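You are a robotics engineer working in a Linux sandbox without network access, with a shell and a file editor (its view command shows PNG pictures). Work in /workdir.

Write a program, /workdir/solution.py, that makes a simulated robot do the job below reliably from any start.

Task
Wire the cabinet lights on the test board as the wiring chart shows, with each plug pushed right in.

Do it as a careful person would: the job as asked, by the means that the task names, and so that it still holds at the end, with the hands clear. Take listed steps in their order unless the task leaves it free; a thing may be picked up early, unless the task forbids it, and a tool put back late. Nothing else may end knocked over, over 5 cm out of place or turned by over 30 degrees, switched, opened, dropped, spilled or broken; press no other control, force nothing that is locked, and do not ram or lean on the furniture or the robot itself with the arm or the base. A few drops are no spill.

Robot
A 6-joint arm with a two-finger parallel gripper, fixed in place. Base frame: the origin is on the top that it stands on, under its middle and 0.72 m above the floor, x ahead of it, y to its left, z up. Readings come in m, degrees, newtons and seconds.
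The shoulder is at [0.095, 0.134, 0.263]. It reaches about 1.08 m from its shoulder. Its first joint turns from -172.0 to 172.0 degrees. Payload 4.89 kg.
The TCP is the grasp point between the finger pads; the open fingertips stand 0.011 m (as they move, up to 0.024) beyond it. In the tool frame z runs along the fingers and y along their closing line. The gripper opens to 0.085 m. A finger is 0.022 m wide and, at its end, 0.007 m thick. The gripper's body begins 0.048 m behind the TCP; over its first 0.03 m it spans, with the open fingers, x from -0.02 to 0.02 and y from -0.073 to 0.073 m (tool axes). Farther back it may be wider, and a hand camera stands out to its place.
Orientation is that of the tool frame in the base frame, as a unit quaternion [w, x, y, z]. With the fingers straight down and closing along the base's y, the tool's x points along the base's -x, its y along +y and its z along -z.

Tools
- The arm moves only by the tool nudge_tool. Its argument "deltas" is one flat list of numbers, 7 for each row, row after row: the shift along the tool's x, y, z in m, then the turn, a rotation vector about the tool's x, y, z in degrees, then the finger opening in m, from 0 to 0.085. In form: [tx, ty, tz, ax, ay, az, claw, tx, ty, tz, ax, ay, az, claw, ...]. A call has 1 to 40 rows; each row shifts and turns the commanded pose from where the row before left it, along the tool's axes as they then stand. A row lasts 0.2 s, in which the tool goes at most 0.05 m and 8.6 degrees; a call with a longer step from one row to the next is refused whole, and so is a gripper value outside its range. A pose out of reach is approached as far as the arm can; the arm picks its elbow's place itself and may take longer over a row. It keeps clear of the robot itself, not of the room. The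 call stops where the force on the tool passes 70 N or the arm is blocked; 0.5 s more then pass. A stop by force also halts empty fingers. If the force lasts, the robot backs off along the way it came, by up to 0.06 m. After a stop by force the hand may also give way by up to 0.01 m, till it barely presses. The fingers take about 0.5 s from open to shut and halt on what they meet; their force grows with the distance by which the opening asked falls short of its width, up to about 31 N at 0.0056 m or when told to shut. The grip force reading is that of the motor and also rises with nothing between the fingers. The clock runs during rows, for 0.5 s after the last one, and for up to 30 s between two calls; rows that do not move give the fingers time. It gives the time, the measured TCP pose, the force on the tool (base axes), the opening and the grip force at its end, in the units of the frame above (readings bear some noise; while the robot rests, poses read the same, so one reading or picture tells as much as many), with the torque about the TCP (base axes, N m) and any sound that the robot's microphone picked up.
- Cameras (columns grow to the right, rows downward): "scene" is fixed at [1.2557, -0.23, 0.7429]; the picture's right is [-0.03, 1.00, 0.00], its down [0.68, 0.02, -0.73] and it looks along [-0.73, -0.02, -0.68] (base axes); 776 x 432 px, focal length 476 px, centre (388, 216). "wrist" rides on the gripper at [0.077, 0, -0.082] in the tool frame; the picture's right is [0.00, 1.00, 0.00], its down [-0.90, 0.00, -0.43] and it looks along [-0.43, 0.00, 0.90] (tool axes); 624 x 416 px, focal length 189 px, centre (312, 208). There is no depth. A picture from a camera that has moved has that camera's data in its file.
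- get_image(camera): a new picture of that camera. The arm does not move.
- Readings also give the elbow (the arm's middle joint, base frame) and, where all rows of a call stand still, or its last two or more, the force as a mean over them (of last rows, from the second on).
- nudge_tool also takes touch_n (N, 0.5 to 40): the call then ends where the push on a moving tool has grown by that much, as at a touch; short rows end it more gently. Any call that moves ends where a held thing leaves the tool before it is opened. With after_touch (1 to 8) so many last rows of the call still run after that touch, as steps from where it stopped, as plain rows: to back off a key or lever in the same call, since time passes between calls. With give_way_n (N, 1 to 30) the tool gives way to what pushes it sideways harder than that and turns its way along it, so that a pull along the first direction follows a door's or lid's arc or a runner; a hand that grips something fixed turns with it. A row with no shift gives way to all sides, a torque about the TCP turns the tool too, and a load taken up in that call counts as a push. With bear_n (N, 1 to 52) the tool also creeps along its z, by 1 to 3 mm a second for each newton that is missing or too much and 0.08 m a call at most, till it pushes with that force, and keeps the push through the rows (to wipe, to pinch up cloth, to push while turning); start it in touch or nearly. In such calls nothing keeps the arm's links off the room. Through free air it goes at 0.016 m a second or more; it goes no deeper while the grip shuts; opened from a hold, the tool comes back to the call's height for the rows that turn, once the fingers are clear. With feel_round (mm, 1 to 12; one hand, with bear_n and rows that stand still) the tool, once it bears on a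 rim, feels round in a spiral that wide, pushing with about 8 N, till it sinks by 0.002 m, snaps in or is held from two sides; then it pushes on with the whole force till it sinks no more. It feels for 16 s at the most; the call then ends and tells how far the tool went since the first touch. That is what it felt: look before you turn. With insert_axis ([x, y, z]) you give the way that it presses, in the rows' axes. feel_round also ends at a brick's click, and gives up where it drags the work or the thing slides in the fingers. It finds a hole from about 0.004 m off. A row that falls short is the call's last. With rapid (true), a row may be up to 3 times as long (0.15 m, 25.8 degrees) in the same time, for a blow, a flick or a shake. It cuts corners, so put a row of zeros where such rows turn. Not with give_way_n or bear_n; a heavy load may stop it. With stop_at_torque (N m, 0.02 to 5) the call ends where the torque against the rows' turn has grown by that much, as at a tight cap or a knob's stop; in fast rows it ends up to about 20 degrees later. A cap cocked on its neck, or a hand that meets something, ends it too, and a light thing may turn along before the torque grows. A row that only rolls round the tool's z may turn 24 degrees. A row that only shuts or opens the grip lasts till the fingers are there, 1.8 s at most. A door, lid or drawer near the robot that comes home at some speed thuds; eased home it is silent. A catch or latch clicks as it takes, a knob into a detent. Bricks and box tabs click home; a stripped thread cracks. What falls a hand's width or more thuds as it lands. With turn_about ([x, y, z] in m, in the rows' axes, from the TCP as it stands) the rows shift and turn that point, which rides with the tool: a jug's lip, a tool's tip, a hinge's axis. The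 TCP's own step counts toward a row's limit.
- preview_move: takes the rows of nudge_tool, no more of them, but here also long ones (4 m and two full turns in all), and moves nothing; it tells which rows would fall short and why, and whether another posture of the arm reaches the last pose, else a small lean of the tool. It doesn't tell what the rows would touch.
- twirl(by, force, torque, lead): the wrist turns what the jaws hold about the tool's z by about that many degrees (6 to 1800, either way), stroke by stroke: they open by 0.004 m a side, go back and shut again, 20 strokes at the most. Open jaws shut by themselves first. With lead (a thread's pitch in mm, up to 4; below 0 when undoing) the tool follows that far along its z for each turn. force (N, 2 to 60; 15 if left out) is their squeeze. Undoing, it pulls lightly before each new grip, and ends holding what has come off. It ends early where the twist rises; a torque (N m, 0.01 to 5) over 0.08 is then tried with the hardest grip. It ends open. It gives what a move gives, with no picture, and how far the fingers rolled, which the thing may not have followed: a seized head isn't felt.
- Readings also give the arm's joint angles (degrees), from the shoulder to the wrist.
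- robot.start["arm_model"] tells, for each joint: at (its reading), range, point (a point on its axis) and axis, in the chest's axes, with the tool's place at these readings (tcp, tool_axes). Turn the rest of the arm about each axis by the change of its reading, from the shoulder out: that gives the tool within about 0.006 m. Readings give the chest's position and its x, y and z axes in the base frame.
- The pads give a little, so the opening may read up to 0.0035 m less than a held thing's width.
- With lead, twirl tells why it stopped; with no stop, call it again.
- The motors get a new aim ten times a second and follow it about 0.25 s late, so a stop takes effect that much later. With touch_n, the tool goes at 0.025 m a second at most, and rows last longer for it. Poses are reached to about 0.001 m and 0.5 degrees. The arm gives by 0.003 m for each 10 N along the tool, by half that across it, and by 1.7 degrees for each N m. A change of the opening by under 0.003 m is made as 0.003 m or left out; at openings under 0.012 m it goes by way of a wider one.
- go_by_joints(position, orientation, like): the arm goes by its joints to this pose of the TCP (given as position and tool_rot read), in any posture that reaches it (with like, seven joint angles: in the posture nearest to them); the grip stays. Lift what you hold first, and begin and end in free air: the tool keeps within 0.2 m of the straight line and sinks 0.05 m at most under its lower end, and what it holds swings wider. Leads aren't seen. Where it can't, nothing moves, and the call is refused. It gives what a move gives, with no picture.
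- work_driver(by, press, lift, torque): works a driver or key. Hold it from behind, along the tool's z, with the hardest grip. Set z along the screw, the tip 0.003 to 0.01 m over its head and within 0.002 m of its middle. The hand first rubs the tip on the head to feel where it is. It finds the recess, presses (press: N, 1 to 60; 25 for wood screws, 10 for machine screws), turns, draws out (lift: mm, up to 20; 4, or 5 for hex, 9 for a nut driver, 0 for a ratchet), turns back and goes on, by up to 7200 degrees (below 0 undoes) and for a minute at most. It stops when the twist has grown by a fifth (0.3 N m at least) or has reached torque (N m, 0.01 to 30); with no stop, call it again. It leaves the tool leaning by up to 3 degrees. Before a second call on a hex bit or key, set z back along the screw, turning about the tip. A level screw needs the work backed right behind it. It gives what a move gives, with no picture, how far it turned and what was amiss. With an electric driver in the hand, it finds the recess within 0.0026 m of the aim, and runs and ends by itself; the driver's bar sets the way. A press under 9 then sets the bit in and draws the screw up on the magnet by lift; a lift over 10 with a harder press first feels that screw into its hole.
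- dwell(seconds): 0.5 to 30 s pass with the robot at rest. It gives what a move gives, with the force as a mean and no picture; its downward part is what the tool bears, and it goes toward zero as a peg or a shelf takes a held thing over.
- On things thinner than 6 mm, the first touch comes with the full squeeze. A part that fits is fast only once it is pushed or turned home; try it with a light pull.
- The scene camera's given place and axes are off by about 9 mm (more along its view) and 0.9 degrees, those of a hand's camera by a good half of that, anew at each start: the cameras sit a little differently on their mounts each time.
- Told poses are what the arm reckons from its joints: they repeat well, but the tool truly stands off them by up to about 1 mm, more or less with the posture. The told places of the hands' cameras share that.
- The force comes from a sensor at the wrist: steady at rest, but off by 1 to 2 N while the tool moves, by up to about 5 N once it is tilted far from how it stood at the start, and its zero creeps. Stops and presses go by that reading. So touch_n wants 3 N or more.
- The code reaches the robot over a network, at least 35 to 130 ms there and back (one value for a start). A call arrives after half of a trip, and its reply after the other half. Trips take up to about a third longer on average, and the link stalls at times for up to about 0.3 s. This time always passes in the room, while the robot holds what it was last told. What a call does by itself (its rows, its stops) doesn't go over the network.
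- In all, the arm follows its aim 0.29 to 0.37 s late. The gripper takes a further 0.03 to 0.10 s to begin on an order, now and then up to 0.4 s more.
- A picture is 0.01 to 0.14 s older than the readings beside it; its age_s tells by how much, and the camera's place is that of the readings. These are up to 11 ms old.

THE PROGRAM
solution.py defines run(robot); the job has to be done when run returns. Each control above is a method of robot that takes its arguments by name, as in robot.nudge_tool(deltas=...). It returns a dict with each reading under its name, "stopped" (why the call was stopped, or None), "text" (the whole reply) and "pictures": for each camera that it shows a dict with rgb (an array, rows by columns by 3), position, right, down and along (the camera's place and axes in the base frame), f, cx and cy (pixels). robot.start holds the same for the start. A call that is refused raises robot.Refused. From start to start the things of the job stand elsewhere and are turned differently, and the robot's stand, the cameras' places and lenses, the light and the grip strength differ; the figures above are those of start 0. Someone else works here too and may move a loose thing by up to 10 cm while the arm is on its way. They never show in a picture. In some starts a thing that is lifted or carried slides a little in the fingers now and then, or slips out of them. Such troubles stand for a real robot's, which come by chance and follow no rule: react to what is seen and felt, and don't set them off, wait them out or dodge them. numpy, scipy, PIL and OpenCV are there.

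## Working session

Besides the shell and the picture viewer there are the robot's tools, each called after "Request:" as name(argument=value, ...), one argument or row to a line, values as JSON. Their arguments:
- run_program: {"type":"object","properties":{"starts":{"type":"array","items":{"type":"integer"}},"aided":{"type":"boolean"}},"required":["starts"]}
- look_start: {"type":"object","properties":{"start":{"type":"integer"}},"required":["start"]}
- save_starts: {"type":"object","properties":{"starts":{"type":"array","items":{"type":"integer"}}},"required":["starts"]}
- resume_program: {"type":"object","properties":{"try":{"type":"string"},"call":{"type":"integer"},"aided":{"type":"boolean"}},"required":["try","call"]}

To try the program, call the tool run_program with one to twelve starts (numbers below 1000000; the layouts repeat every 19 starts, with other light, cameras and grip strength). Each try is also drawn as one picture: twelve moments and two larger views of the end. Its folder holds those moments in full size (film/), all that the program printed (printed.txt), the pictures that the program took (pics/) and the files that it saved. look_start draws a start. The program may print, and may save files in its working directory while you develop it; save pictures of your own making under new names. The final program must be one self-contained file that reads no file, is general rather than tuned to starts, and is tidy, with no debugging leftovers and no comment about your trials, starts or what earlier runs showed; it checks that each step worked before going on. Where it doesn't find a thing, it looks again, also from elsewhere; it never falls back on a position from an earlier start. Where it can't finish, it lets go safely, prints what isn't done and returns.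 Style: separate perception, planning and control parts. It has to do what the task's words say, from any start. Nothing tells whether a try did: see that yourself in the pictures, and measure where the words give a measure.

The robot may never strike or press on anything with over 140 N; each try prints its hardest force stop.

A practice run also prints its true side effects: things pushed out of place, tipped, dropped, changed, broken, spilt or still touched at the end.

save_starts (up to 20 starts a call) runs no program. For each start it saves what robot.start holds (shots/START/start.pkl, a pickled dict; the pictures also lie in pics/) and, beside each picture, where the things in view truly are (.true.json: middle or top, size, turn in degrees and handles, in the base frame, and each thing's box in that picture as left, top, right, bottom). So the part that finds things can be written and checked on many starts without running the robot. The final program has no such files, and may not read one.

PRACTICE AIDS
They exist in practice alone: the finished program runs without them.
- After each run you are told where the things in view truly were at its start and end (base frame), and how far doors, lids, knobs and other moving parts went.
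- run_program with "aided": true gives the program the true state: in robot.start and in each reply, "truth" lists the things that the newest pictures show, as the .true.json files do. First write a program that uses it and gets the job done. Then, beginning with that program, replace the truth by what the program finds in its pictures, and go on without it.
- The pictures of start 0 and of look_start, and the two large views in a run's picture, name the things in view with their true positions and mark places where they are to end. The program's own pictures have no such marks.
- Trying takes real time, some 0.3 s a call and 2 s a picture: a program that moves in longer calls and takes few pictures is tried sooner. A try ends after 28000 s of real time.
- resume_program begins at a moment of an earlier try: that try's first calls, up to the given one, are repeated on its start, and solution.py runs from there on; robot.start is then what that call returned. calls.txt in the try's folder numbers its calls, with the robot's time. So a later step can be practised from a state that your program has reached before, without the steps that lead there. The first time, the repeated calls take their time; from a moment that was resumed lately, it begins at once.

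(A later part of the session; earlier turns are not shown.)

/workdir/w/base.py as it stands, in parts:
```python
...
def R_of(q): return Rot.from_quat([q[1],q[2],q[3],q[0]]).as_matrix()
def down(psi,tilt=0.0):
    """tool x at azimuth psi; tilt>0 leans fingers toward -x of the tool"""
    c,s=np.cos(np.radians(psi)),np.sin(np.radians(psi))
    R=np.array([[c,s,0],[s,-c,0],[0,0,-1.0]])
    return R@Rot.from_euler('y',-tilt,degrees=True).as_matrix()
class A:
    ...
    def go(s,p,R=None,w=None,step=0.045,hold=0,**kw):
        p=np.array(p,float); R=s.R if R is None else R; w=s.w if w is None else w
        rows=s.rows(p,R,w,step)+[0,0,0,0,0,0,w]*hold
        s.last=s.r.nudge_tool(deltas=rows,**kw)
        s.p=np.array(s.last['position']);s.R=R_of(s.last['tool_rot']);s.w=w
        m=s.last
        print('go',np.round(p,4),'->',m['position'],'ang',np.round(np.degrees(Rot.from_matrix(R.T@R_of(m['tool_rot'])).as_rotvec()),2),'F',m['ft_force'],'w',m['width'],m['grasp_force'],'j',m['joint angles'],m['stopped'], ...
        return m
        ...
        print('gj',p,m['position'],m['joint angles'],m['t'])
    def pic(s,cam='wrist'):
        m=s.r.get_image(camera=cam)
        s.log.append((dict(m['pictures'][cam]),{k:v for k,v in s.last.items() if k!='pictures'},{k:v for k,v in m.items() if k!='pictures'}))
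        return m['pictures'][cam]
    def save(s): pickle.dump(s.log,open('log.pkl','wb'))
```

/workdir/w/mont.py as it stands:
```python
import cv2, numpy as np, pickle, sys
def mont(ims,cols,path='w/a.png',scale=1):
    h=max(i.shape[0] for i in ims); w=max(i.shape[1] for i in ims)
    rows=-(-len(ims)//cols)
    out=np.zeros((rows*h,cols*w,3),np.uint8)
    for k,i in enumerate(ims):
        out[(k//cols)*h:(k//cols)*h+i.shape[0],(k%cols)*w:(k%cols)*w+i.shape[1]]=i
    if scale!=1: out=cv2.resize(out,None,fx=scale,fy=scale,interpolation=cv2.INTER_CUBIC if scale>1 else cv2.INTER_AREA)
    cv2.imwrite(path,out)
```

Request:
run_program(
  starts=[1],
)

```text
start 1: the program ran to its end; ended at 73 s after 64 calls; force stops 0; side effects: none; picture: runs/005_start1/film.png
truly, at the start (base frame, m): white lead middle [0.446, 0.19, 0.002]; white plug middle [0.352, 0.173, 0.006], turned 82.0 degrees; white plug middle [0.361, 0.232, 0.006], turned 82.0 degrees; white lead middle [0.35, 0.265, 0.002]; white plug middle [0.259, 0.29, 0.006], turned 56.0 degrees; white plug middle [0.292, 0.34, 0.006], turned 56.0 degrees; white lead middle [0.341, 0.418, 0.002]; white plug middle [0.249, 0.394, 0.006], turned 86.0 degrees; white plug middle [0.253, 0.454, 0.006], turned 86.0 degrees; black lead middle [0.349, 0.586, 0.002]; black plug middle [0.273, 0.528, 0.006], turned 109.0 degrees; black plug middle [0.254, 0.585, 0.006], turned 109.0 degrees; blue lead middle [0.394, 0.639, 0.004]; blue plug middle [0.298, 0.648, 0.006], turned 65.0 degrees; blue plug middle [0.321, 0.704, 0.006], turned 67.0 degrees; white lead middle [0.401, 0.791, 0.002]
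truly, at the end (base frame, m): white lead middle [0.446, 0.19, 0.002]; white plug middle [0.352, 0.173, 0.006], turned 82.0 degrees; white plug middle [0.361, 0.232, 0.006], turned 82.0 degrees; white lead middle [0.35, 0.265, 0.002]; white plug middle [0.259, 0.29, 0.006], turned 56.0 degrees; white plug middle [0.292, 0.34, 0.006], turned 56.0 degrees; white lead middle [0.341, 0.418, 0.002]; white plug middle [0.249, 0.394, 0.006], turned 86.0 degrees; white plug middle [0.253, 0.454, 0.006], turned 86.0 degrees; black lead middle [0.349, 0.586, 0.002]; black plug middle [0.273, 0.528, 0.006], turned 109.0 degrees; black plug middle [0.254, 0.585, 0.006], turned 109.0 degrees; blue lead middle [0.394, 0.639, 0.004]; blue plug middle [0.298, 0.648, 0.006], turned 65.0 degrees; blue plug middle [0.321, 0.704, 0.006], turned 67.0 degrees; white lead middle [0.401, 0.791, 0.002]
.3, -114.2] None t 39.7 []
go [0.22 0.7  0.08] -> [0.2189, 0.7008, 0.0804] ang [0.01 0.05 0.11] F [-0.1, -0.5, -0.4] w 0.0852 0.0 j [62.0, 46.2, 0.0, 79.9, 118.9, 76.8, -118.7] None t 42.2 []
go [0.22 0.55 0.08] -> [0.22, 0.5498, 0.0802] ang [0.24 0.07 0.08] F [0.0, -0.3, -0.5] w 0.0852 0.2 j [54.9, 31.4, 0.0, 107.7, 130.6, 77.7, -125.9] None t 43.9 []
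go [0.22 0.4  0.08] -> [0.2201, 0.4001, 0.0801] ang [-0.14 -0.06 -0.21] F [-0.4, -0.5, -0.7] w 0.0852 0.0 j [43.9, 18.4, 0.0, 129.8, 137.1, 79.7, -137.2] None t 45.7 []
go [0.22 0.27 0.08] -> [0.2203, 0.2703, 0.0801] ang [ 0.14 -0.17  0.21] F [0.3, -0.3, -0.6] w 0.0852 0.0 j [27.8, 6.3, 0.0, 146.4, 139.3, 82.8, -152.8] None t 47.1 []
go [0.14 0.3  0.09] -> [0.1394, 0.2998, 0.0901] ang [ 0.05  0.57 -0.36] F [0.3, 0.2, 0.0] w 0.0852 0.0 j [50.0, 2.1, 0.0, 153.3, 155.8, 90.5, -120.4] None t 48.5 []
go [0.14 0.45 0.09] -> [0.1415, 0.4484, 0.0893] ang [-0.35 -0.08  0.1 ] F [0.0, -0.4, -0.5] w 0.0852 0.1 j [62.6, 18.2, 0.0, 130.4, 148.4, 90.0, -107.4] None t 51.0 []
go [0.14 0.6  0.09] -> [0.1401, 0.6006, 0.0908] ang [-0.12 -0.1   0.1 ] F [-0.1, 0.1, 0.2] w 0.0852 0.0 j [69.6, 32.3, 0.0, 105.3, 137.5, 89.9, -100.3] None t 52.6 []
go [0.14 0.75 0.09] -> [0.1397, 0.75, 0.0908] ang [-0.01 -0.11  0.1 ] F [0.2, 0.4, -0.4] w 0.0852 0.1 j [73.7, 47.8, 0.0, 75.5, 123.3, 89.9, -96.3] None t 54.2 []
go [0.14 0.85 0.09] -> [0.1399, 0.8494, 0.09] ang [ 0.    0.   -0.02] F [0.2, -0.3, 0.1] w 0.0852 0.1 j [75.6, 61.6, 0.0, 48.3, 110.0, 90.0, -94.4] None t 55.6 []
go [0.3 0.3 0.2] -> [0.3002, 0.3007, 0.1981] ang [ 0.08 -0.4   0.08] F [-0.1, 0.2, 0.0] w 0.0852 0.0 j [30.8, -6.2, 0.0, 135.1, 129.1, 89.7, -59.1] None t 59.9 []
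go [0.3  0.25 0.2 ] -> [0.3002, 0.2495, 0.2006] ang [-0.   -0.23 -0.11] F [-0.4, 0.7, -0.2] w 0.0852 0.0 j [23.4, -12.9, 0.0, 139.8, 127.1, 90.1, 23.3] None t 63.0 []
go [0.25 0.2  0.2 ] -> [0.2501, 0.2002, 0.2009] ang [ 0.32 -0.16 -0.  ] F [0.1, 0.4, -0.6] w 0.0852 0.0 j [17.5, -27.5, 0.0, 147.6, 119.8, 90.1, 107.5] None t 66.2 []
go [0.3 0.1 0.2] -> [0.2999, 0.0999, 0.2003] ang [ 0.    0.32 -0.16] F [0.0, 0.5, -0.2] w 0.0852 0.0 j [-8.8, -32.1, 0.0, 149.5, 117.4, 89.7, 81.1] None t 67.5 []
go [0.3 0.1 0.2] -> [0.3003, 0.1003, 0.1999] ang [ 0.14 -0.12  0.29] F [0.2, -0.9, -0.8] w 0.0852 0.1 j [-4.9, -0.4, 0.0, 127.8, 87.7, 93.3, -3.4] None t 71.0 []
go [0.3  0.25 0.2 ] -> [0.2992, 0.25, 0.2] ang [-0.21  0.15  0.08] F [-0.4, -1.4, -0.5] w 0.0852 0.0 j [28.7, 12.1, 0.0, 113.8, 86.2, 97.0, -8.6] None t 73.0 []
```

```bash
cd /workdir; ls runs
```

```text
002_start3
003_start1
004_start1
005_start1
```

```bash
cd /workdir; python3 -c "
import sys; sys.path.insert(0,'w')
from mont import *
L=pickle.load(open('runs/005_start1/log.pkl','rb'))
print(len(L))
mont([L[i][0]['rgb'][...,::-1] for i in (0,2,8,10,13,18,23,26,28)],3,scale=0.85)
"
```

```text
30
```

View /workdir/w/a.png

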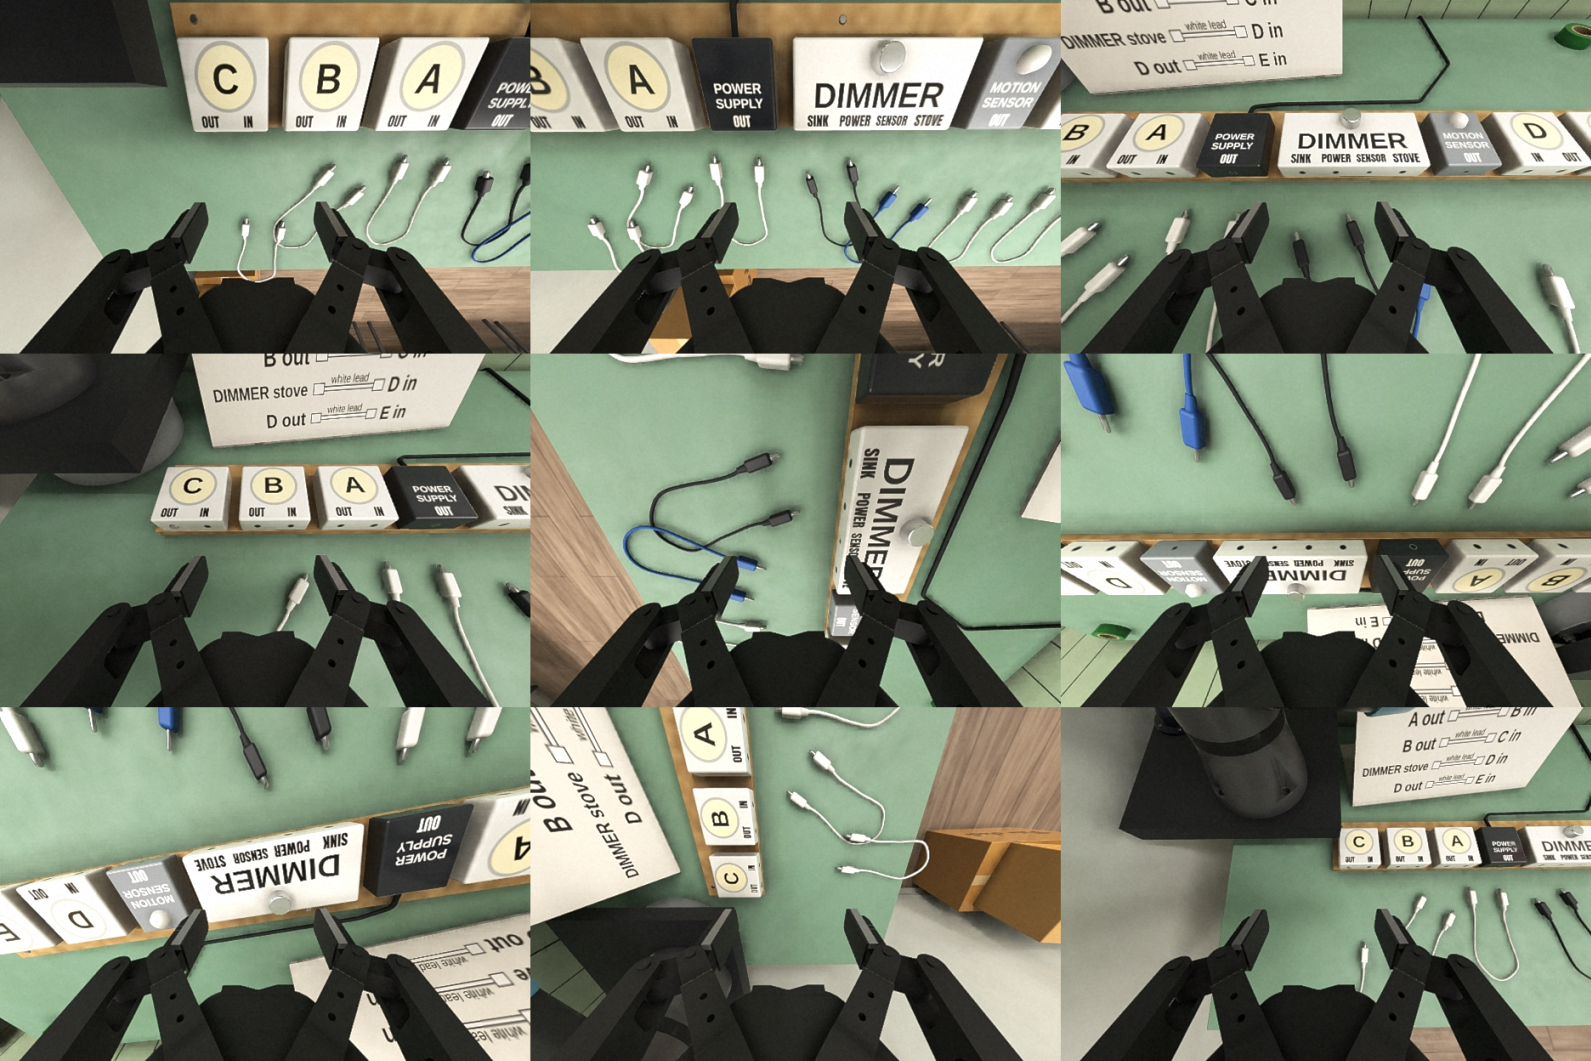

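```bash
cd /workdir; cat > w/cal0.py <<'E'
import sys; sys.path.insert(0,'w')
from mont import *
from scipy.spatial.transform import Rotation as Rot
from scipy.optimize import least_squares
class Cam:
    def __init__(s,c,d=np.zeros(6)):
        R=np.stack([c['right'],c['down'],c['along']],1); R=Rot.from_matrix(R).as_matrix()
        s.p=np.array(c['position'])+R@d[:3]; s.R=R@Rot.from_rotvec(d[3:6]).as_matrix()
        s.f=c['f']*(1+(d[6] if len(d)>6 else 0)); s.c=np.array([c['cx'],c['cy']])-0.5; s.rgb=c['rgb']
    def proj(s,P):
        q=(np.asarray(P,float)-s.p)@s.R
        return s.c+s.f*q[...,:2]/np.maximum(q[...,2:],1e-3)
    def ray(s,uv):
        uv=np.asarray(uv,float); q=np.concatenate([(uv-s.c)/s.f,np.ones(uv.shape[:-1]+(1,))],-1)
        return q@s.R.T
    def hit(s,uv,z):
        r=s.ray(uv); return s.p+r*((z-s.p[2])/r[...,2:])
    def warp(s,P):
        uv=s.proj(P).astype(np.float32)
        return cv2.remap(s.rgb,uv[...,0],uv[...,1],cv2.INTER_CUBIC),uv
def grid(x0,x1,y0,y1,z,res):
    Y,X=np.meshgrid(np.arange(y0,y1,res),np.arange(x0,x1,res))
    return np.stack([X,Y,np.full_like(X,z)],-1)
if __name__=='__main__':
    L=pickle.load(open('runs/005_start1/log.pkl','rb'))[:26]
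    P=grid(0.07,0.19,0.07,0.97,0.036,0.0005)
    sift=cv2.SIFT_create(); F=[]
    for c,_,_ in L:
        cam=Cam(c); im,uv=cam.warp(P)
        ok=((uv[...,0]>5)&(uv[...,0]<619)&(uv[...,1]>5)&(uv[...,1]<411)&((uv[...,1]<232)|(abs(uv[...,0]-312)<50)&(uv[...,1]<320))&(np.linalg.norm(P-cam.p,axis=-1)<0.26))
        k,d=sift.detectAndCompute(cv2.cvtColor(im,cv2.COLOR_RGB2GRAY),ok.astype(np.uint8))
        xy=np.array([[0.07+q.pt[1]*0.0005-0.000125,0.07+q.pt[0]*0.0005-0.000125,0.036] for q in k]).reshape(-1,3)
        F.append((xy,cam.proj(xy),d))
    M=[]
    for i in range(len(L)):
        for j in range(i):
            if len(F[i][0])<5 or len(F[j][0])<5 or np.linalg.norm(L[i][0]['position']-L[j][0]['position'])<0.04: continue
            D=np.linalg.norm(F[i][2][:,None]-F[j][2][None],axis=-1)+1e4*(np.linalg.norm(F[i][0][:,None]-F[j][0][None],axis=-1)>0.02)
            o=np.sort(D,1); b=D.argmin(1)
            for a in np.where((o[:,0]<200)&(o[:,0]<0.7*o[:,1]))[0]: M.append((i,j,*F[i][1][a],*F[j][1][b[a]]))
    M=np.array(M); print(len(M))
    def res(d,per=None):
        cams=[Cam(c,d[:6]) for c,_,_ in L]
        out=np.zeros((len(M),2,3))
        for k,c in enumerate(cams):
            for s in (0,1):
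                m=M[:,s]==k
                out[m,s]=c.hit(M[m,2+2*s:4+2*s],d[6])
        return ((out[:,0]-out[:,1])[:,:2]*1000).ravel()
    r=least_squares(res,[0,0,0,0,0,0,0.036],loss='cauchy',f_scale=0.7,x_scale=0.01)
    print(r.x[:3]*1000,np.degrees(r.x[3:6]),r.x[6],np.median(abs(r.fun)),np.median(abs(res(np.r_[np.zeros(6),0.036]))))
    e=r.fun.reshape(-1,2)
    for k in range(len(L)):
        q=np.vstack([e[M[:,0]==k],-e[M[:,1]==k]])
        if len(q): print(k,len(q),np.round(np.median(q,0),2),end=' | ')
    np.save('w/d1.npy',r.x)
E
python3 w/cal0.py
```

```text
13910
[  2.88725706   2.46484384 -11.26029612] [-0.05611675  0.26712805  0.38546973] 0.039225455913194006 0.289577015559761 4.873031616210971
0 530 [-0.3   0.04] | 1 1303 [-0.    0.08] | 2 2157 [0.1  0.16] | 3 2267 [-0.08  0.28] | 4 1502 [-0.05 -0.02] | 5 996 [ 0.01 -0.  ] | 6 1061 [0.18 0.3 ] | 7 1916 [ 0.02 -0.5 ] | 8 2143 [ 0.15 -0.4 ] | 9 1616 [-0.41 -0.48] | 10 901 [-0.33 -0.03] | 11 170 [-0.37  0.11] | 12 593 [-0.26  0.24] | 13 343 [-0.22  0.4 ] | 14 727 [-0.21  0.15] | 15 195 [-0.24  0.42] | 16 103 [ 0.42 -0.  ] | 17 405 [0.12 0.02] | 18 340 [-0.26  0.13] | 19 272 [-0.03  0.  ] | 20 97 [-0.07 -0.02] | 21 1043 [0.02 0.05] | 22 2033 [0.12 0.01] | 23 2136 [ 0.07 -0.09] | 24 1881 [ 0.15 -0.12] | 25 1090 [-0.11 -0.05] | 
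```

```bash
cd /workdir; cat > w/m1.py <<'E'
import sys; sys.path.insert(0,'w')
from cal0 import *
L=pickle.load(open('runs/005_start1/log.pkl','rb'))
d=np.load('w/d1.npy')
cams=[Cam(c,d[:6]) for c,_,_ in L]
def mosaic(P,ids,pw=6):
    acc=0;W=0
    for k in ids:
        cam=cams[k]; im,uv=cam.warp(P)
        ok=((uv[...,0]>5)&(uv[...,0]<619)&(uv[...,1]>5)&(uv[...,1]<411)&((uv[...,1]<232)|(abs(uv[...,0]-312)<50)&(uv[...,1]<320)))
        w=ok/np.linalg.norm(P-cam.p,axis=-1)**pw
        acc=acc+im*w[...,None];W=W+w
    return (acc/(W[...,None]+1e-9)).astype(np.uint8)[...,::-1].copy()
def ticks(im,y0,res,v0,sv):
    for y in np.arange(np.ceil(y0*100)/100,y0+im.shape[1]*res,0.01):
        c=int(round((y-y0)/res)); big=round(y*100)%5==0
        cv2.line(im,(c,0),(c,12 if big else 5),(0,0,255),1)
        if big: cv2.putText(im,'%.2f'%y,(c+2,22),0,0.4,(0,0,255),1)
    for r in np.arange(0,im.shape[0],0.01/res):
        cv2.line(im,(0,int(r)),(8,int(r)),(0,0,255),1); cv2.putText(im,'%.2f'%(v0+sv*r*res),(10,int(r)+4),0,0.35,(0,0,255),1)
    return im
if __name__=='__main__':
    res=0.0005
    top=ticks(mosaic(grid(0.06,0.2,0.06,0.98,d[6],res),range(0,6)),0.06,res,0.06,1)
    bot=ticks(mosaic(grid(0.06,0.2,0.06,0.98,0.009,res),range(0,11)),0.06,res,0.06,1)
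    out=[top,bot]
    for x in (0.162,0.166):
        Y,Z=np.meshgrid(np.arange(0.06,0.98,res),np.arange(0.06,-0.01,-res))
        out.append(ticks(mosaic(np.stack([np.full_like(Y,x),Y,Z],-1),range(16,21)),0.06,res,0.06,-1))
    cv2.imwrite('w/a.png',np.vstack(out))
E
python3 w/m1.py
```

```text
(no output)
```

View /workdir/w/a.png

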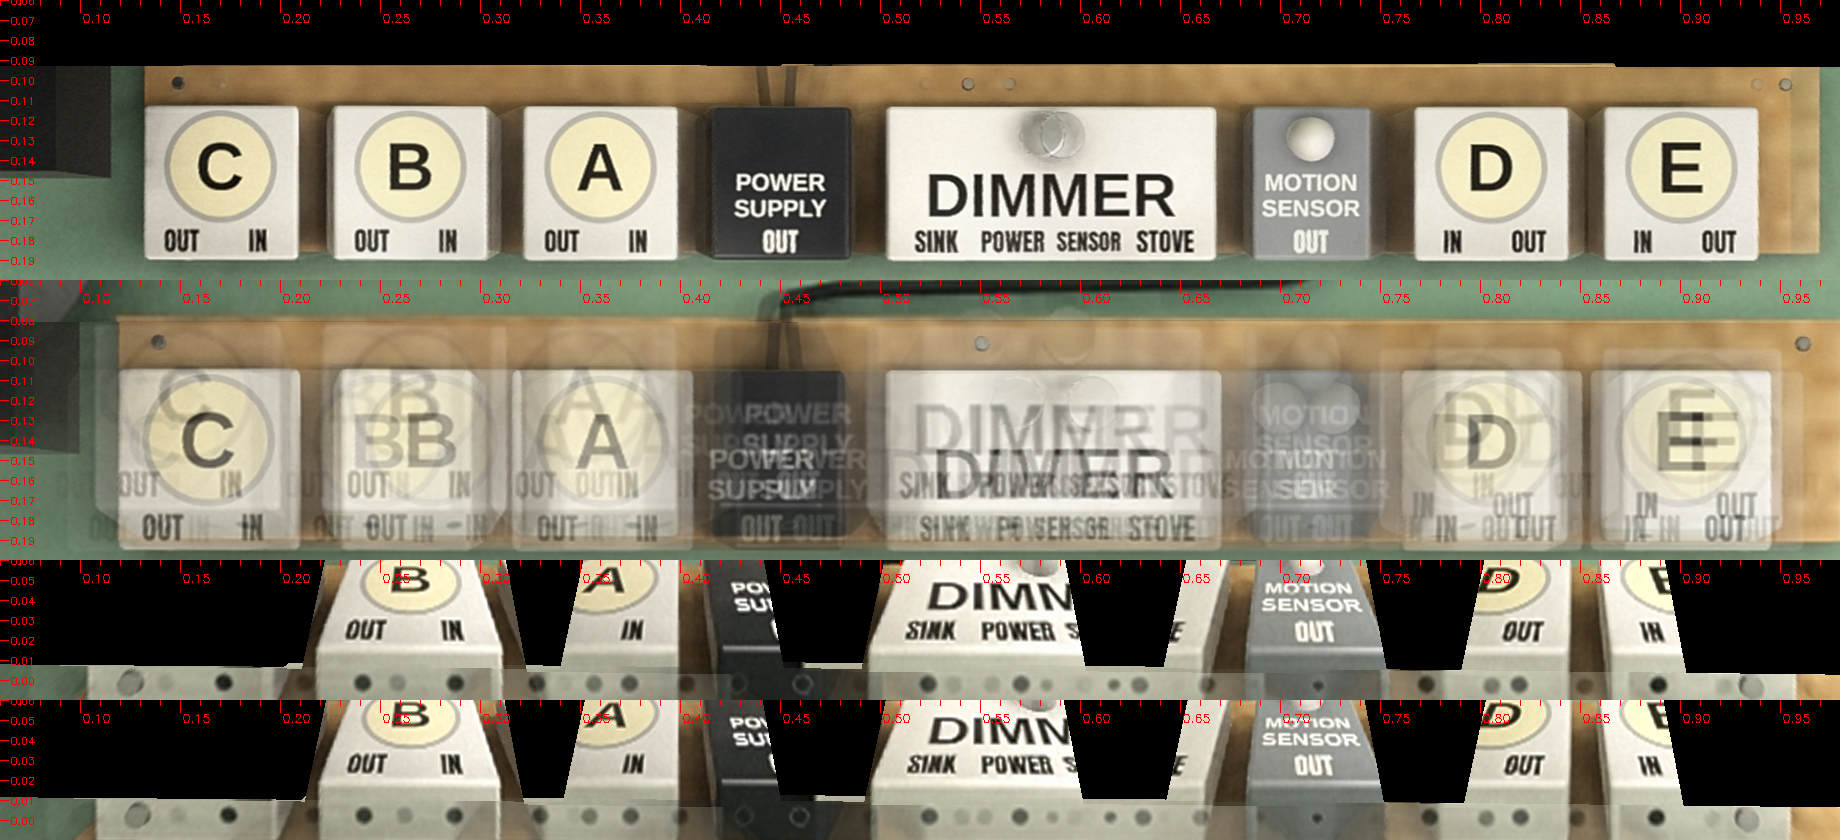

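```bash
cd /workdir; cat > w/m2.py <<'E'
import sys; sys.path.insert(0,'w')
from m1 import *
from scipy import ndimage as ndi
res=0.00025
# socket blobs per view, triangulated
L2=pickle.load(open('runs/004_start1/log.pkl','rb'))
cams+= [Cam(c,d[:6]) for c,_,_ in L2[:10]]
ys=[0.189,0.246,0.284,0.341,0.379,0.450,0.528,0.567,0.605,0.643,0.715,0.786,0.824,0.881]
for y in ys:
    obs=[]
    for k,cam in enumerate(cams):
        Y,Z=np.meshgrid(y+np.arange(-0.008,0.00801,res),0.024+np.arange(-0.008,0.00801,res))
        P=np.stack([np.full_like(Y,0.19),Y,Z],-1)
        v=cam.p-P[32,32]; dist=np.linalg.norm(v)
        if v[0]/dist<0.3 or dist>0.24: continue
        im,uv=cam.warp(P); u=uv[32,32]
        if not(10<u[0]<614 and 10<u[1]<400 and (u[1]<230 or abs(u[0]-312)<60 and u[1]<310)): continue
        g=im.mean(2); bg=np.median(g)
        if y==0.45: w=np.clip(g-bg-8,0,None)
        else: w=np.clip(bg*0.75-g,0,None)
        w[np.hypot(Y-y,Z-0.024)>0.0065]=0
        c=(P*w[...,None]).sum((0,1))/w.sum()
        obs.append((cam.p,(c-cam.p)/np.linalg.norm(c-cam.p),c,k,np.sqrt((g<(bg+g.min())/2).sum()/np.pi)*res*2))
    A=sum(np.eye(3)-np.outer(o[1],o[1]) for o in obs); b=sum((np.eye(3)-np.outer(o[1],o[1]))@o[0] for o in obs)
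    print(y,len(obs),np.round(np.linalg.lstsq(A,b)[0]*1000,1),'plane',np.round(np.median([o[2] for o in obs],0)*1000,1),np.round(np.std([o[2] for o in obs],0)*1000,1),'dia',round(np.median([o[4] for o in obs])*1000,1))
top=mosaic(grid(0.06,0.2,0.06,0.98,d[6],res),range(0,6)).mean(2)
from scipy.signal import find_peaks
pr=np.abs(ndi.gaussian_filter1d(top[int(0.056/res):int(0.062/res)].mean(0),2,order=1))
print('y edges',np.round(60+find_peaks(pr,height=2.5)[0]*res*1000,1))
for y in (0.136,0.51,0.66,0.935):
    pr=np.abs(ndi.gaussian_filter1d(top[:,int((y-0.06)/res):int((y-0.058)/res)].mean(1),2,order=1))
    print('x edges',y,np.round(60+find_peaks(pr,height=3)[0]*res*1000,1))
out=[]
Y,Z=np.meshgrid(np.arange(0.06,0.98,0.0005),np.arange(0.06,-0.01,-0.0005))
out.append(ticks(mosaic(np.stack([np.full_like(Y,0.19),Y,Z],-1),range(16,21)),0.06,0.0005,0.06,-1))
out.append(ticks(mosaic(grid(0.18,0.33,0.06,0.98,0.012,0.0005),range(16,21),16),0.06,0.0005,0.18,1))
cv2.imwrite('w/a.png',np.vstack(out))
E
python3 w/m2.py
```

```text
0.189 2 [190.7 189.   25.8] plane [190.  188.5  24.8] [0.  0.1 0.4] dia 6.3
0.246 5 [190.7 246.   25.7] plane [190.  245.9  24.8] [0.  0.4 0.4] dia 6.4
0.284 5 [190.8 283.9  25.8] plane [190.  284.   24.7] [0.  0.6 0.3] dia 6.5
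0.341 5 [190.6 340.8  25.4] plane [190.  340.6  24.6] [0.  0.5 0.3] dia 6.4
0.379 7 [190.5 378.9  25.2] plane [190.  379.   24.6] [0.  0.4 0.4] dia 6.4
0.45 7 [190.4 450.   25.1] plane [190.  449.8  24.6] [0.  0.4 0.5] dia 3.9
0.528 10 [190.4 528.2  24.8] plane [190.  528.3  24.5] [0.  0.3 0.6] dia 6.5
0.567 5 [191.  566.1  25.5] plane [190.  565.9  24.3] [0.  0.8 0.6] dia 6.5
0.605 4 [190.9 603.9  25.2] plane [190.  603.9  23.8] [0.  0.7 0.6] dia 4.6
0.643 5 [190.7 642.   25. ] plane [190.  641.9  23.4] [0.  0.6 0.6] dia 6.3
0.715 4 [190.7 715.2  25. ] plane [190.  715.1  24.3] [0.  0.4 0.5] dia 3.8
0.786 4 [190.4 786.3  24.4] plane [190.  786.3  23.9] [0.  0.2 0.6] dia 6.4
0.824 5 [190.3 824.4  24.3] plane [190.  824.4  24. ] [0.  0.2 0.5] dia 6.4
0.881 2 [190.  881.8  24.1] plane [190.  881.8  24.1] [0. 0. 0.] dia 6.5
y edges [115.2 132.2 209.  223.8 227.  303.2 307.  321.8 398.5 485.5 503.3 668.
 686.5 744.8 767.2 843.8 862.2 939.  969.5]
x edges 0.136 [ 92.5 112.8 188.  189.5]
x edges 0.51 [ 92.  110.5 113.2 190. ]
x edges 0.66 [ 91.8 113.2 190. ]
x edges 0.935 [ 93.2 113.8 190. ]
```

View /workdir/w/a.png

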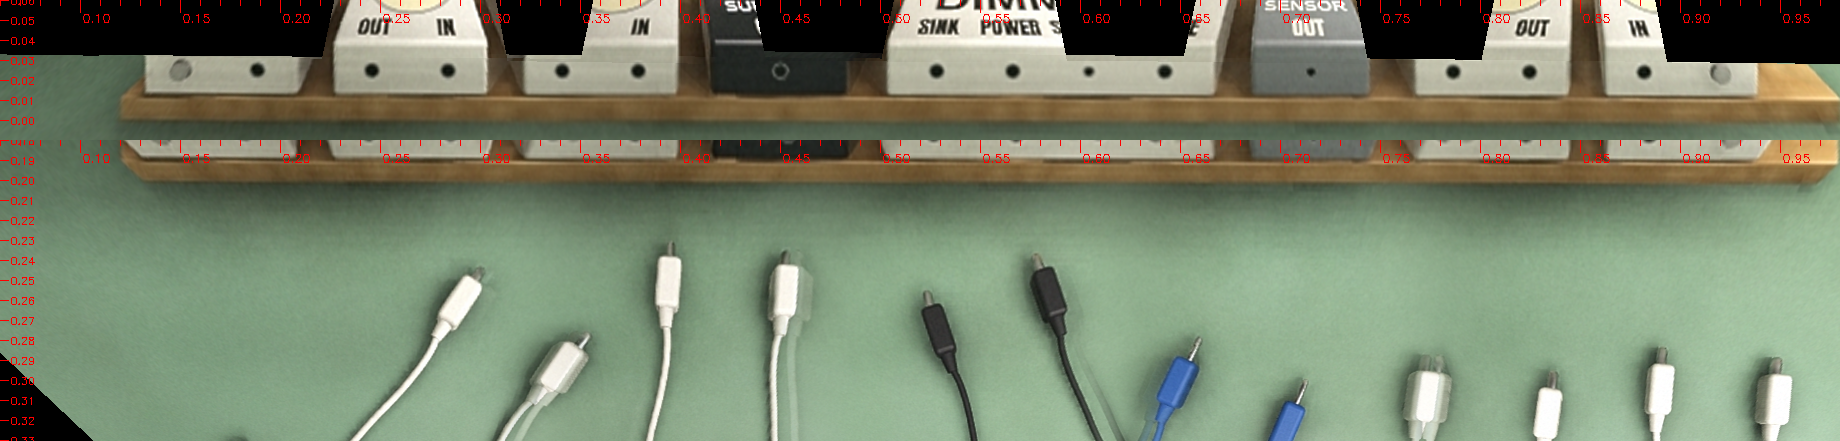

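```bash
cd /workdir; cat > w/m3.py <<'E'
import sys; sys.path.insert(0,'w')
from m1 import *
ims=[]
def box(im,cam,x0,x1,y0,y1,z0,z1,s,off,col=(0,0,255)):
    import itertools
    C=np.array(list(itertools.product((x0,x1),(y0,y1),(z0,z1))))
    uv=((cam.proj(C)+0.5-off)*s).astype(int)
    for i in range(8):
        for j in range(i):
            if bin(i^j).count('1')==1: cv2.line(im,tuple(uv[i]),tuple(uv[j]),col,1,cv2.LINE_AA)
def show(cam,off,w,h,s):
    im=(255*(cam.rgb[off[1]:off[1]+h,off[0]:off[0]+w,::-1]/255.)**0.55).astype(np.uint8)
    im=cv2.resize(im,None,fx=s,fy=s,interpolation=cv2.INTER_CUBIC)
    box(im,cam,*B,s,np.array(off)); return im
B=[float(x) for x in sys.argv[1:7]]
ims.append(show(cams[28],(0,0),400,260,1.5)); ims.append(show(cams[27],(0,100),400,260,1.5)); ims.append(show(cams[10],(0,0),400,260,1.5))
for i,off in ((3,(230,0)),(9,(0,150)),(0,(360,0))):
    c=pickle.load(open(f'shots/{i}/start.pkl','rb'))['pictures']['scene']
    ims.append(show(Cam(c),off,300,195,2) if i!=9 else show(Cam(c),(0,130),400,260,1.5))
mont(ims,3)
E
python3 w/m3.py -0.15 0.15 -0.15 0.15 0.075 0.1
```

```text
(no output)
```

View /workdir/w/a.png

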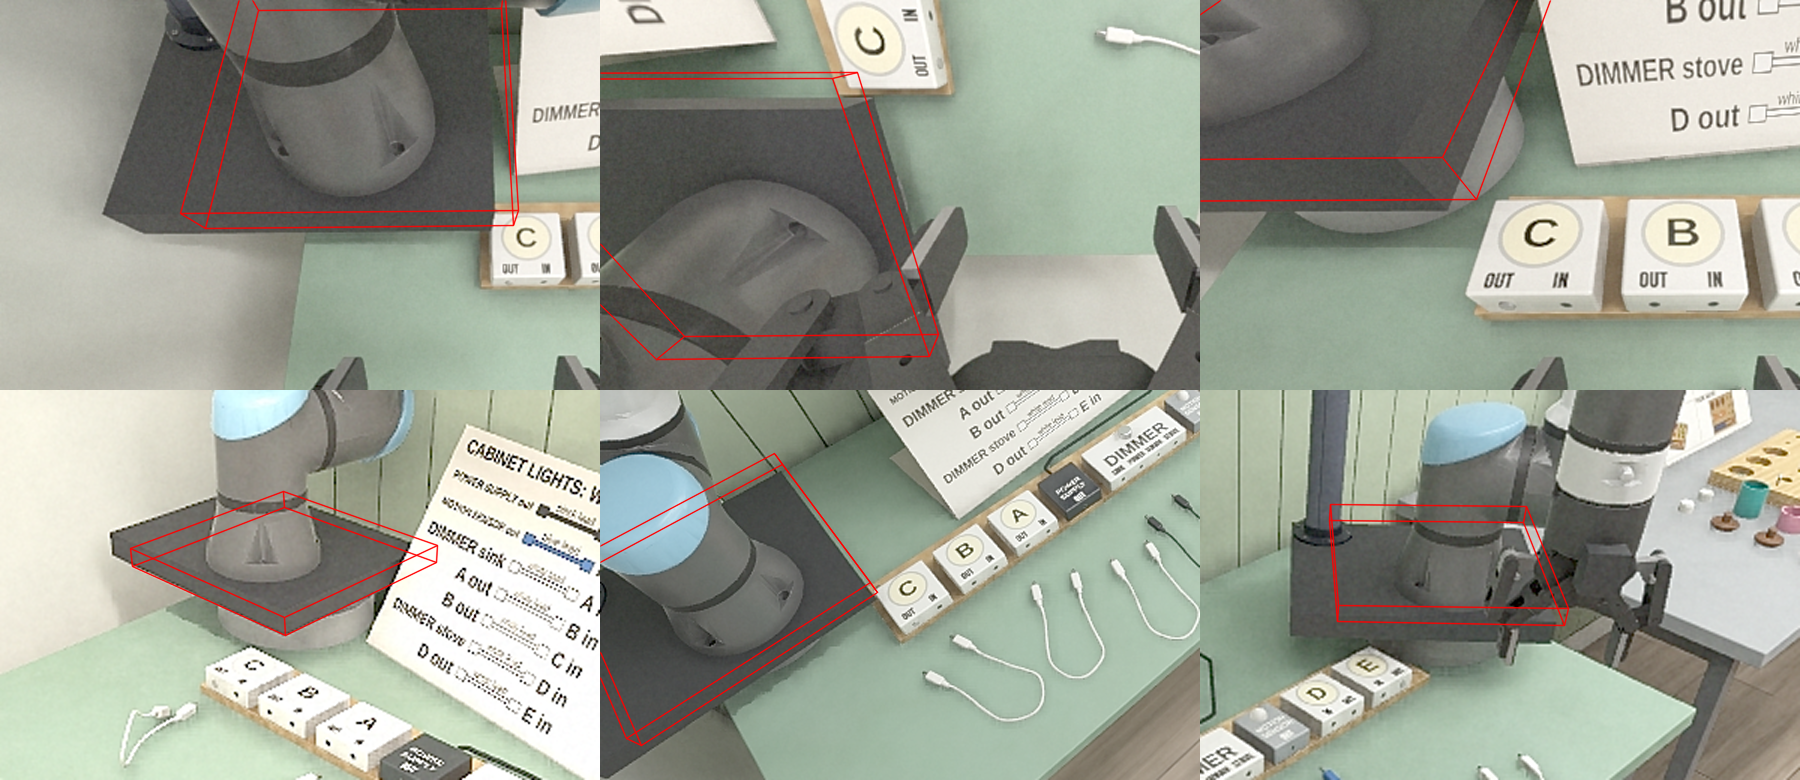

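```bash
cd /workdir; python3 - <<'E'
s=open('w/base.py').read()
s=s.replace("""        print('go',np.round(p,4),'->',m['position'],'ang',np.round(np.degrees(Rot.from_matrix(R.T@R_of(m['tool_rot'])).as_rotvec()),2),'F',m['ft_force'],'w',m['width'],m['grasp_force'],'j',m['joint angles'],m['stopped'],'t',m['t'],list(m.get('pictures',{})))""",
"""        extra={k:v for k,v in m.items() if k not in s.r.start and not k.startswith('joints allow')}
        print('go',np.round(p*1000,1),'err',np.round((s.p-p)*1000,1),'ang',np.round(np.degrees(Rot.from_matrix(R.T@R_of(m['tool_rot'])).as_rotvec()),1),'F',m['ft_force'],'T',m['wrist_torque'],'w',m['width'],m['grasp_force'],m['stopped'] or '','t',m['t'],extra or '')""")
s=s.replace("    def pic(","""    def rel(s,d,w=None,n=1,hold=0,**kw):
        w=s.w if w is None else w; p0=s.p
        m=s.last=s.r.nudge_tool(deltas=[float(x) for x in list(s.R.T@np.array(d)/n)+[0,0,0,w]]*n+[0,0,0,0,0,0,w]*hold,**kw)
        s.p=np.array(m['position']);s.R=R_of(m['tool_rot']);s.w=w
        extra={k:v for k,v in m.items() if k not in s.r.start and not k.startswith('joints allow')}
        print('rel',np.round(np.array(d)*1000,1),'at',np.round(s.p*1000,1),'F',m['ft_force'],'T',m['wrist_torque'],'w',m['width'],m['grasp_force'],m['stopped'] or '','t',m['t'],extra or '')
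        return m
    def pic(""")
s=s.replace("        return m['pictures'][cam]","        s.truth=m.get('truth')\n        return m['pictures'][cam]")
open('w/base.py','w').write(s)
E
cat w/base.py > solution.py; cat >> solution.py <<'E'
def plug(a,name,near):
    a.pic()
    T=a.truth['things'] if isinstance(a.truth,dict) else a.truth
    c=min([t for t in T if t['name']==name],key=lambda t:np.linalg.norm(np.array(t['centre'][:2])-near))
    print(c)
    return np.array(c['centre']),90-c['yaw']
def do(a,name,near,ysock,dy=0,dz=0):
    a.go([near[0]+0.03,near[1],0.09],down(180),0.03)
    c,az=plug(a,name,near)
    az=-az
    u=np.array([np.cos(np.radians(az)),np.sin(np.radians(az)),0])
    g=c+u*0.0055; R=down(180+az)
    a.go([g[0],g[1],0.04],R); a.go([g[0],g[1],0.0255],R); a.go([g[0],g[1],0.0255],R); a.pic()
    a.rel([0,0,0],0.0); z0=a.p[2]; a.pic()
    z=z0+0.019+dz
    a.go([g[0],g[1],z+0.003],R)
    a.go([0.228,ysock+dy,z],down(180),step=0.025)
    for k in range(2): a.go([0.228,ysock+dy,z],down(180))
    a.pic()
    a.rel([-0.006,0,0])
    for k in range(16):
        m=a.rel([-0.0015,0,0])
        if m['ft_force'][0]>42: break
    a.pic()
    a.rel([0.003,0,0]); a.rel([0.003,0,0]); 
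    a.rel([0,0,0],0.024)
    a.rel([0,0,0.04]); a.pic()
def run(robot):
    a=A(robot)
    a.go([0.3,0.42,0.28],down(180)); 
    do(a,'white plug',(0.249,0.394),0.379)
    do(a,'white plug',(0.253,0.454),0.5283)
    a.go([0.33,0.45,0.14],down(180)); a.pic()
    a.save()
E
```

```text
(no output)
```

Request:
run_program(
  starts=[1],
  aided=true,
)

```text
start 1: the program ran to its end; ended at 65 s after 75 calls; force stops 0; side effects: none; picture: runs/006_start1/film.png
truly, at the start (base frame, m): white lead middle [0.446, 0.19, 0.002]; white plug middle [0.352, 0.173, 0.006], turned 82.0 degrees; white plug middle [0.361, 0.232, 0.006], turned 82.0 degrees; white lead middle [0.35, 0.265, 0.002]; white plug middle [0.259, 0.29, 0.006], turned 56.0 degrees; white plug middle [0.292, 0.34, 0.006], turned 56.0 degrees; white lead middle [0.341, 0.418, 0.002]; white plug middle [0.249, 0.394, 0.006], turned 86.0 degrees; white plug middle [0.253, 0.454, 0.006], turned 86.0 degrees; black lead middle [0.349, 0.586, 0.002]; black plug middle [0.273, 0.528, 0.006], turned 109.0 degrees; black plug middle [0.254, 0.585, 0.006], turned 109.0 degrees; blue lead middle [0.394, 0.639, 0.004]; blue plug middle [0.298, 0.648, 0.006], turned 65.0 degrees; blue plug middle [0.321, 0.704, 0.006], turned 67.0 degrees; white lead middle [0.401, 0.791, 0.002]
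truly, at the end (base frame, m): white lead middle [0.446, 0.19, 0.002]; white plug middle [0.352, 0.173, 0.006], turned 82.0 degrees; white plug middle [0.361, 0.232, 0.006], turned 82.0 degrees; white lead middle [0.35, 0.265, 0.002]; white plug middle [0.259, 0.29, 0.006], turned 56.0 degrees; white plug middle [0.292, 0.34, 0.006], turned 56.0 degrees; white lead middle [0.287, 0.453, 0.013]; white plug middle [0.203, 0.379, 0.026], turned 90.0 degrees; white plug middle [0.203, 0.528, 0.026], turned 90.0 degrees; black lead middle [0.349, 0.586, 0.002]; black plug middle [0.273, 0.528, 0.006], turned 109.0 degrees; black plug middle [0.254, 0.585, 0.006], turned 109.0 degrees; blue lead middle [0.394, 0.639, 0.004]; blue plug middle [0.298, 0.648, 0.006], turned 65.0 degrees; blue plug middle [0.321, 0.704, 0.006], turned 67.0 degrees; white lead middle [0.401, 0.791, 0.002]
ang [-0.2  0.3  0.2] F [0.1, -0.1, -0.1] T [0.02, 0.03, -0.01] w 0.012 35.3  t 42.9 
rel [-6.  0.  0.] at [221.9 528.   43.9] F [0.4, 0.3, -0.5] T [-0.04, 0.07, 0.0] w 0.012 36.3  t 43.9 
rel [-1.5  0.   0. ] at [220.8 528.4  43.8] F [0.3, 0.2, -0.3] T [-0.03, 0.05, -0.01] w 0.012 35.2  t 44.8 
rel [-1.5  0.   0. ] at [218.5 527.9  43.7] F [0.3, -0.1, -0.4] T [0.03, 0.05, 0.0] w 0.012 35.8  t 45.8 
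rel [-1.5  0.   0. ] at [217.8 527.6  44.9] F [1.1, -3.2, 1.5] T [-0.07, 0.08, 0.08] w 0.012 35.8  t 46.7 
rel [-1.5  0.   0. ] at [216.9 527.4  44.9] F [3.5, -2.9, 3.2] T [-0.08, 0.07, 0.07] w 0.012 36.2  t 47.6 
rel [-1.5  0.   0. ] at [215.9 527.5  44.8] F [5.3, -2.8, 2.8] T [-0.1, 0.07, 0.08] w 0.012 36.3  t 48.5 
rel [-1.5  0.   0. ] at [215.1 527.6  44.9] F [7.6, -4.0, 3.0] T [-0.1, 0.06, 0.1] w 0.012 35.9  t 49.4 
rel [-1.5  0.   0. ] at [214.3 527.7  45.2] F [10.5, -4.8, 2.7] T [-0.12, 0.01, 0.13] w 0.012 35.9  t 50.3 
rel [-1.5  0.   0. ] at [213.8 527.7  45.3] F [11.7, -4.9, 2.4] T [-0.09, -0.08, 0.12] w 0.012 35.7  t 51.2 
rel [-1.5  0.   0. ] at [213.2 527.3  45.3] F [14.2, -2.6, 1.6] T [-0.05, -0.12, 0.07] w 0.012 35.8  t 52.1 
rel [-1.5  0.   0. ] at [211.  527.4  45.1] F [12.8, -2.7, 2.0] T [-0.08, -0.18, 0.07] w 0.012 35.7  t 53.1 
rel [-1.5  0.   0. ] at [209.2 527.4  45.3] F [12.8, -2.6, 2.0] T [-0.09, -0.17, 0.06] w 0.012 35.7  t 54.0 {'heard': 'snap'}
rel [-1.5  0.   0. ] at [208.8 527.3  45.3] F [13.9, -1.8, 1.5] T [-0.06, -0.22, 0.05] w 0.012 34.9  t 54.9 
rel [-1.5  0.   0. ] at [208.7 527.4  45.4] F [20.1, -3.7, 0.6] T [-0.07, -0.34, 0.11] w 0.012 35.5  t 55.8 
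rel [-1.5  0.   0. ] at [208.7 527.5  45.5] F [22.7, -4.8, 0.7] T [-0.11, -0.33, 0.11] w 0.012 35.7  t 56.7 
rel [-1.5  0.   0. ] at [208.7 527.5  45.5] F [26.7, -2.5, -0.2] T [-0.14, -0.28, 0.13] w 0.012 35.6  t 57.6 
rel [-1.5  0.   0. ] at [208.6 527.4  45.5] F [32.3, -4.4, -0.2] T [-0.14, -0.34, 0.13] w 0.012 35.5  t 58.5 
rel [3. 0. 0.] at [208.6 527.4  45.5] F [23.7, -1.3, 0.0] T [-0.13, -0.38, 0.08] w 0.012 35.8  t 59.6 
rel [3. 0. 0.] at [208.7 527.4  45.4] F [14.3, -1.6, 0.9] T [-0.08, -0.35, 0.03] w 0.012 35.7  t 60.5 
rel [0 0 0] at [208.8 527.3  45.3] F [0.2, 0.2, -0.2] T [-0.01, 0.05, 0.0] w 0.024 0.0  t 62.0 {'mean force': [0.27, 0.59, -0.13]}
rel [ 0.  0. 40.] at [204.7 527.9  84. ] F [0.0, 0.2, -0.3] T [-0.02, 0.0, -0.02] w 0.024 0.2  t 62.9 
go [330. 450. 140.] err [-0.3  0.4  0.9] ang [ 0.3 -0.   0.2] F [0.0, 0.7, -0.5] T [-0.09, 0.01, -0.02] w 0.024 0.0  t 64.7
```

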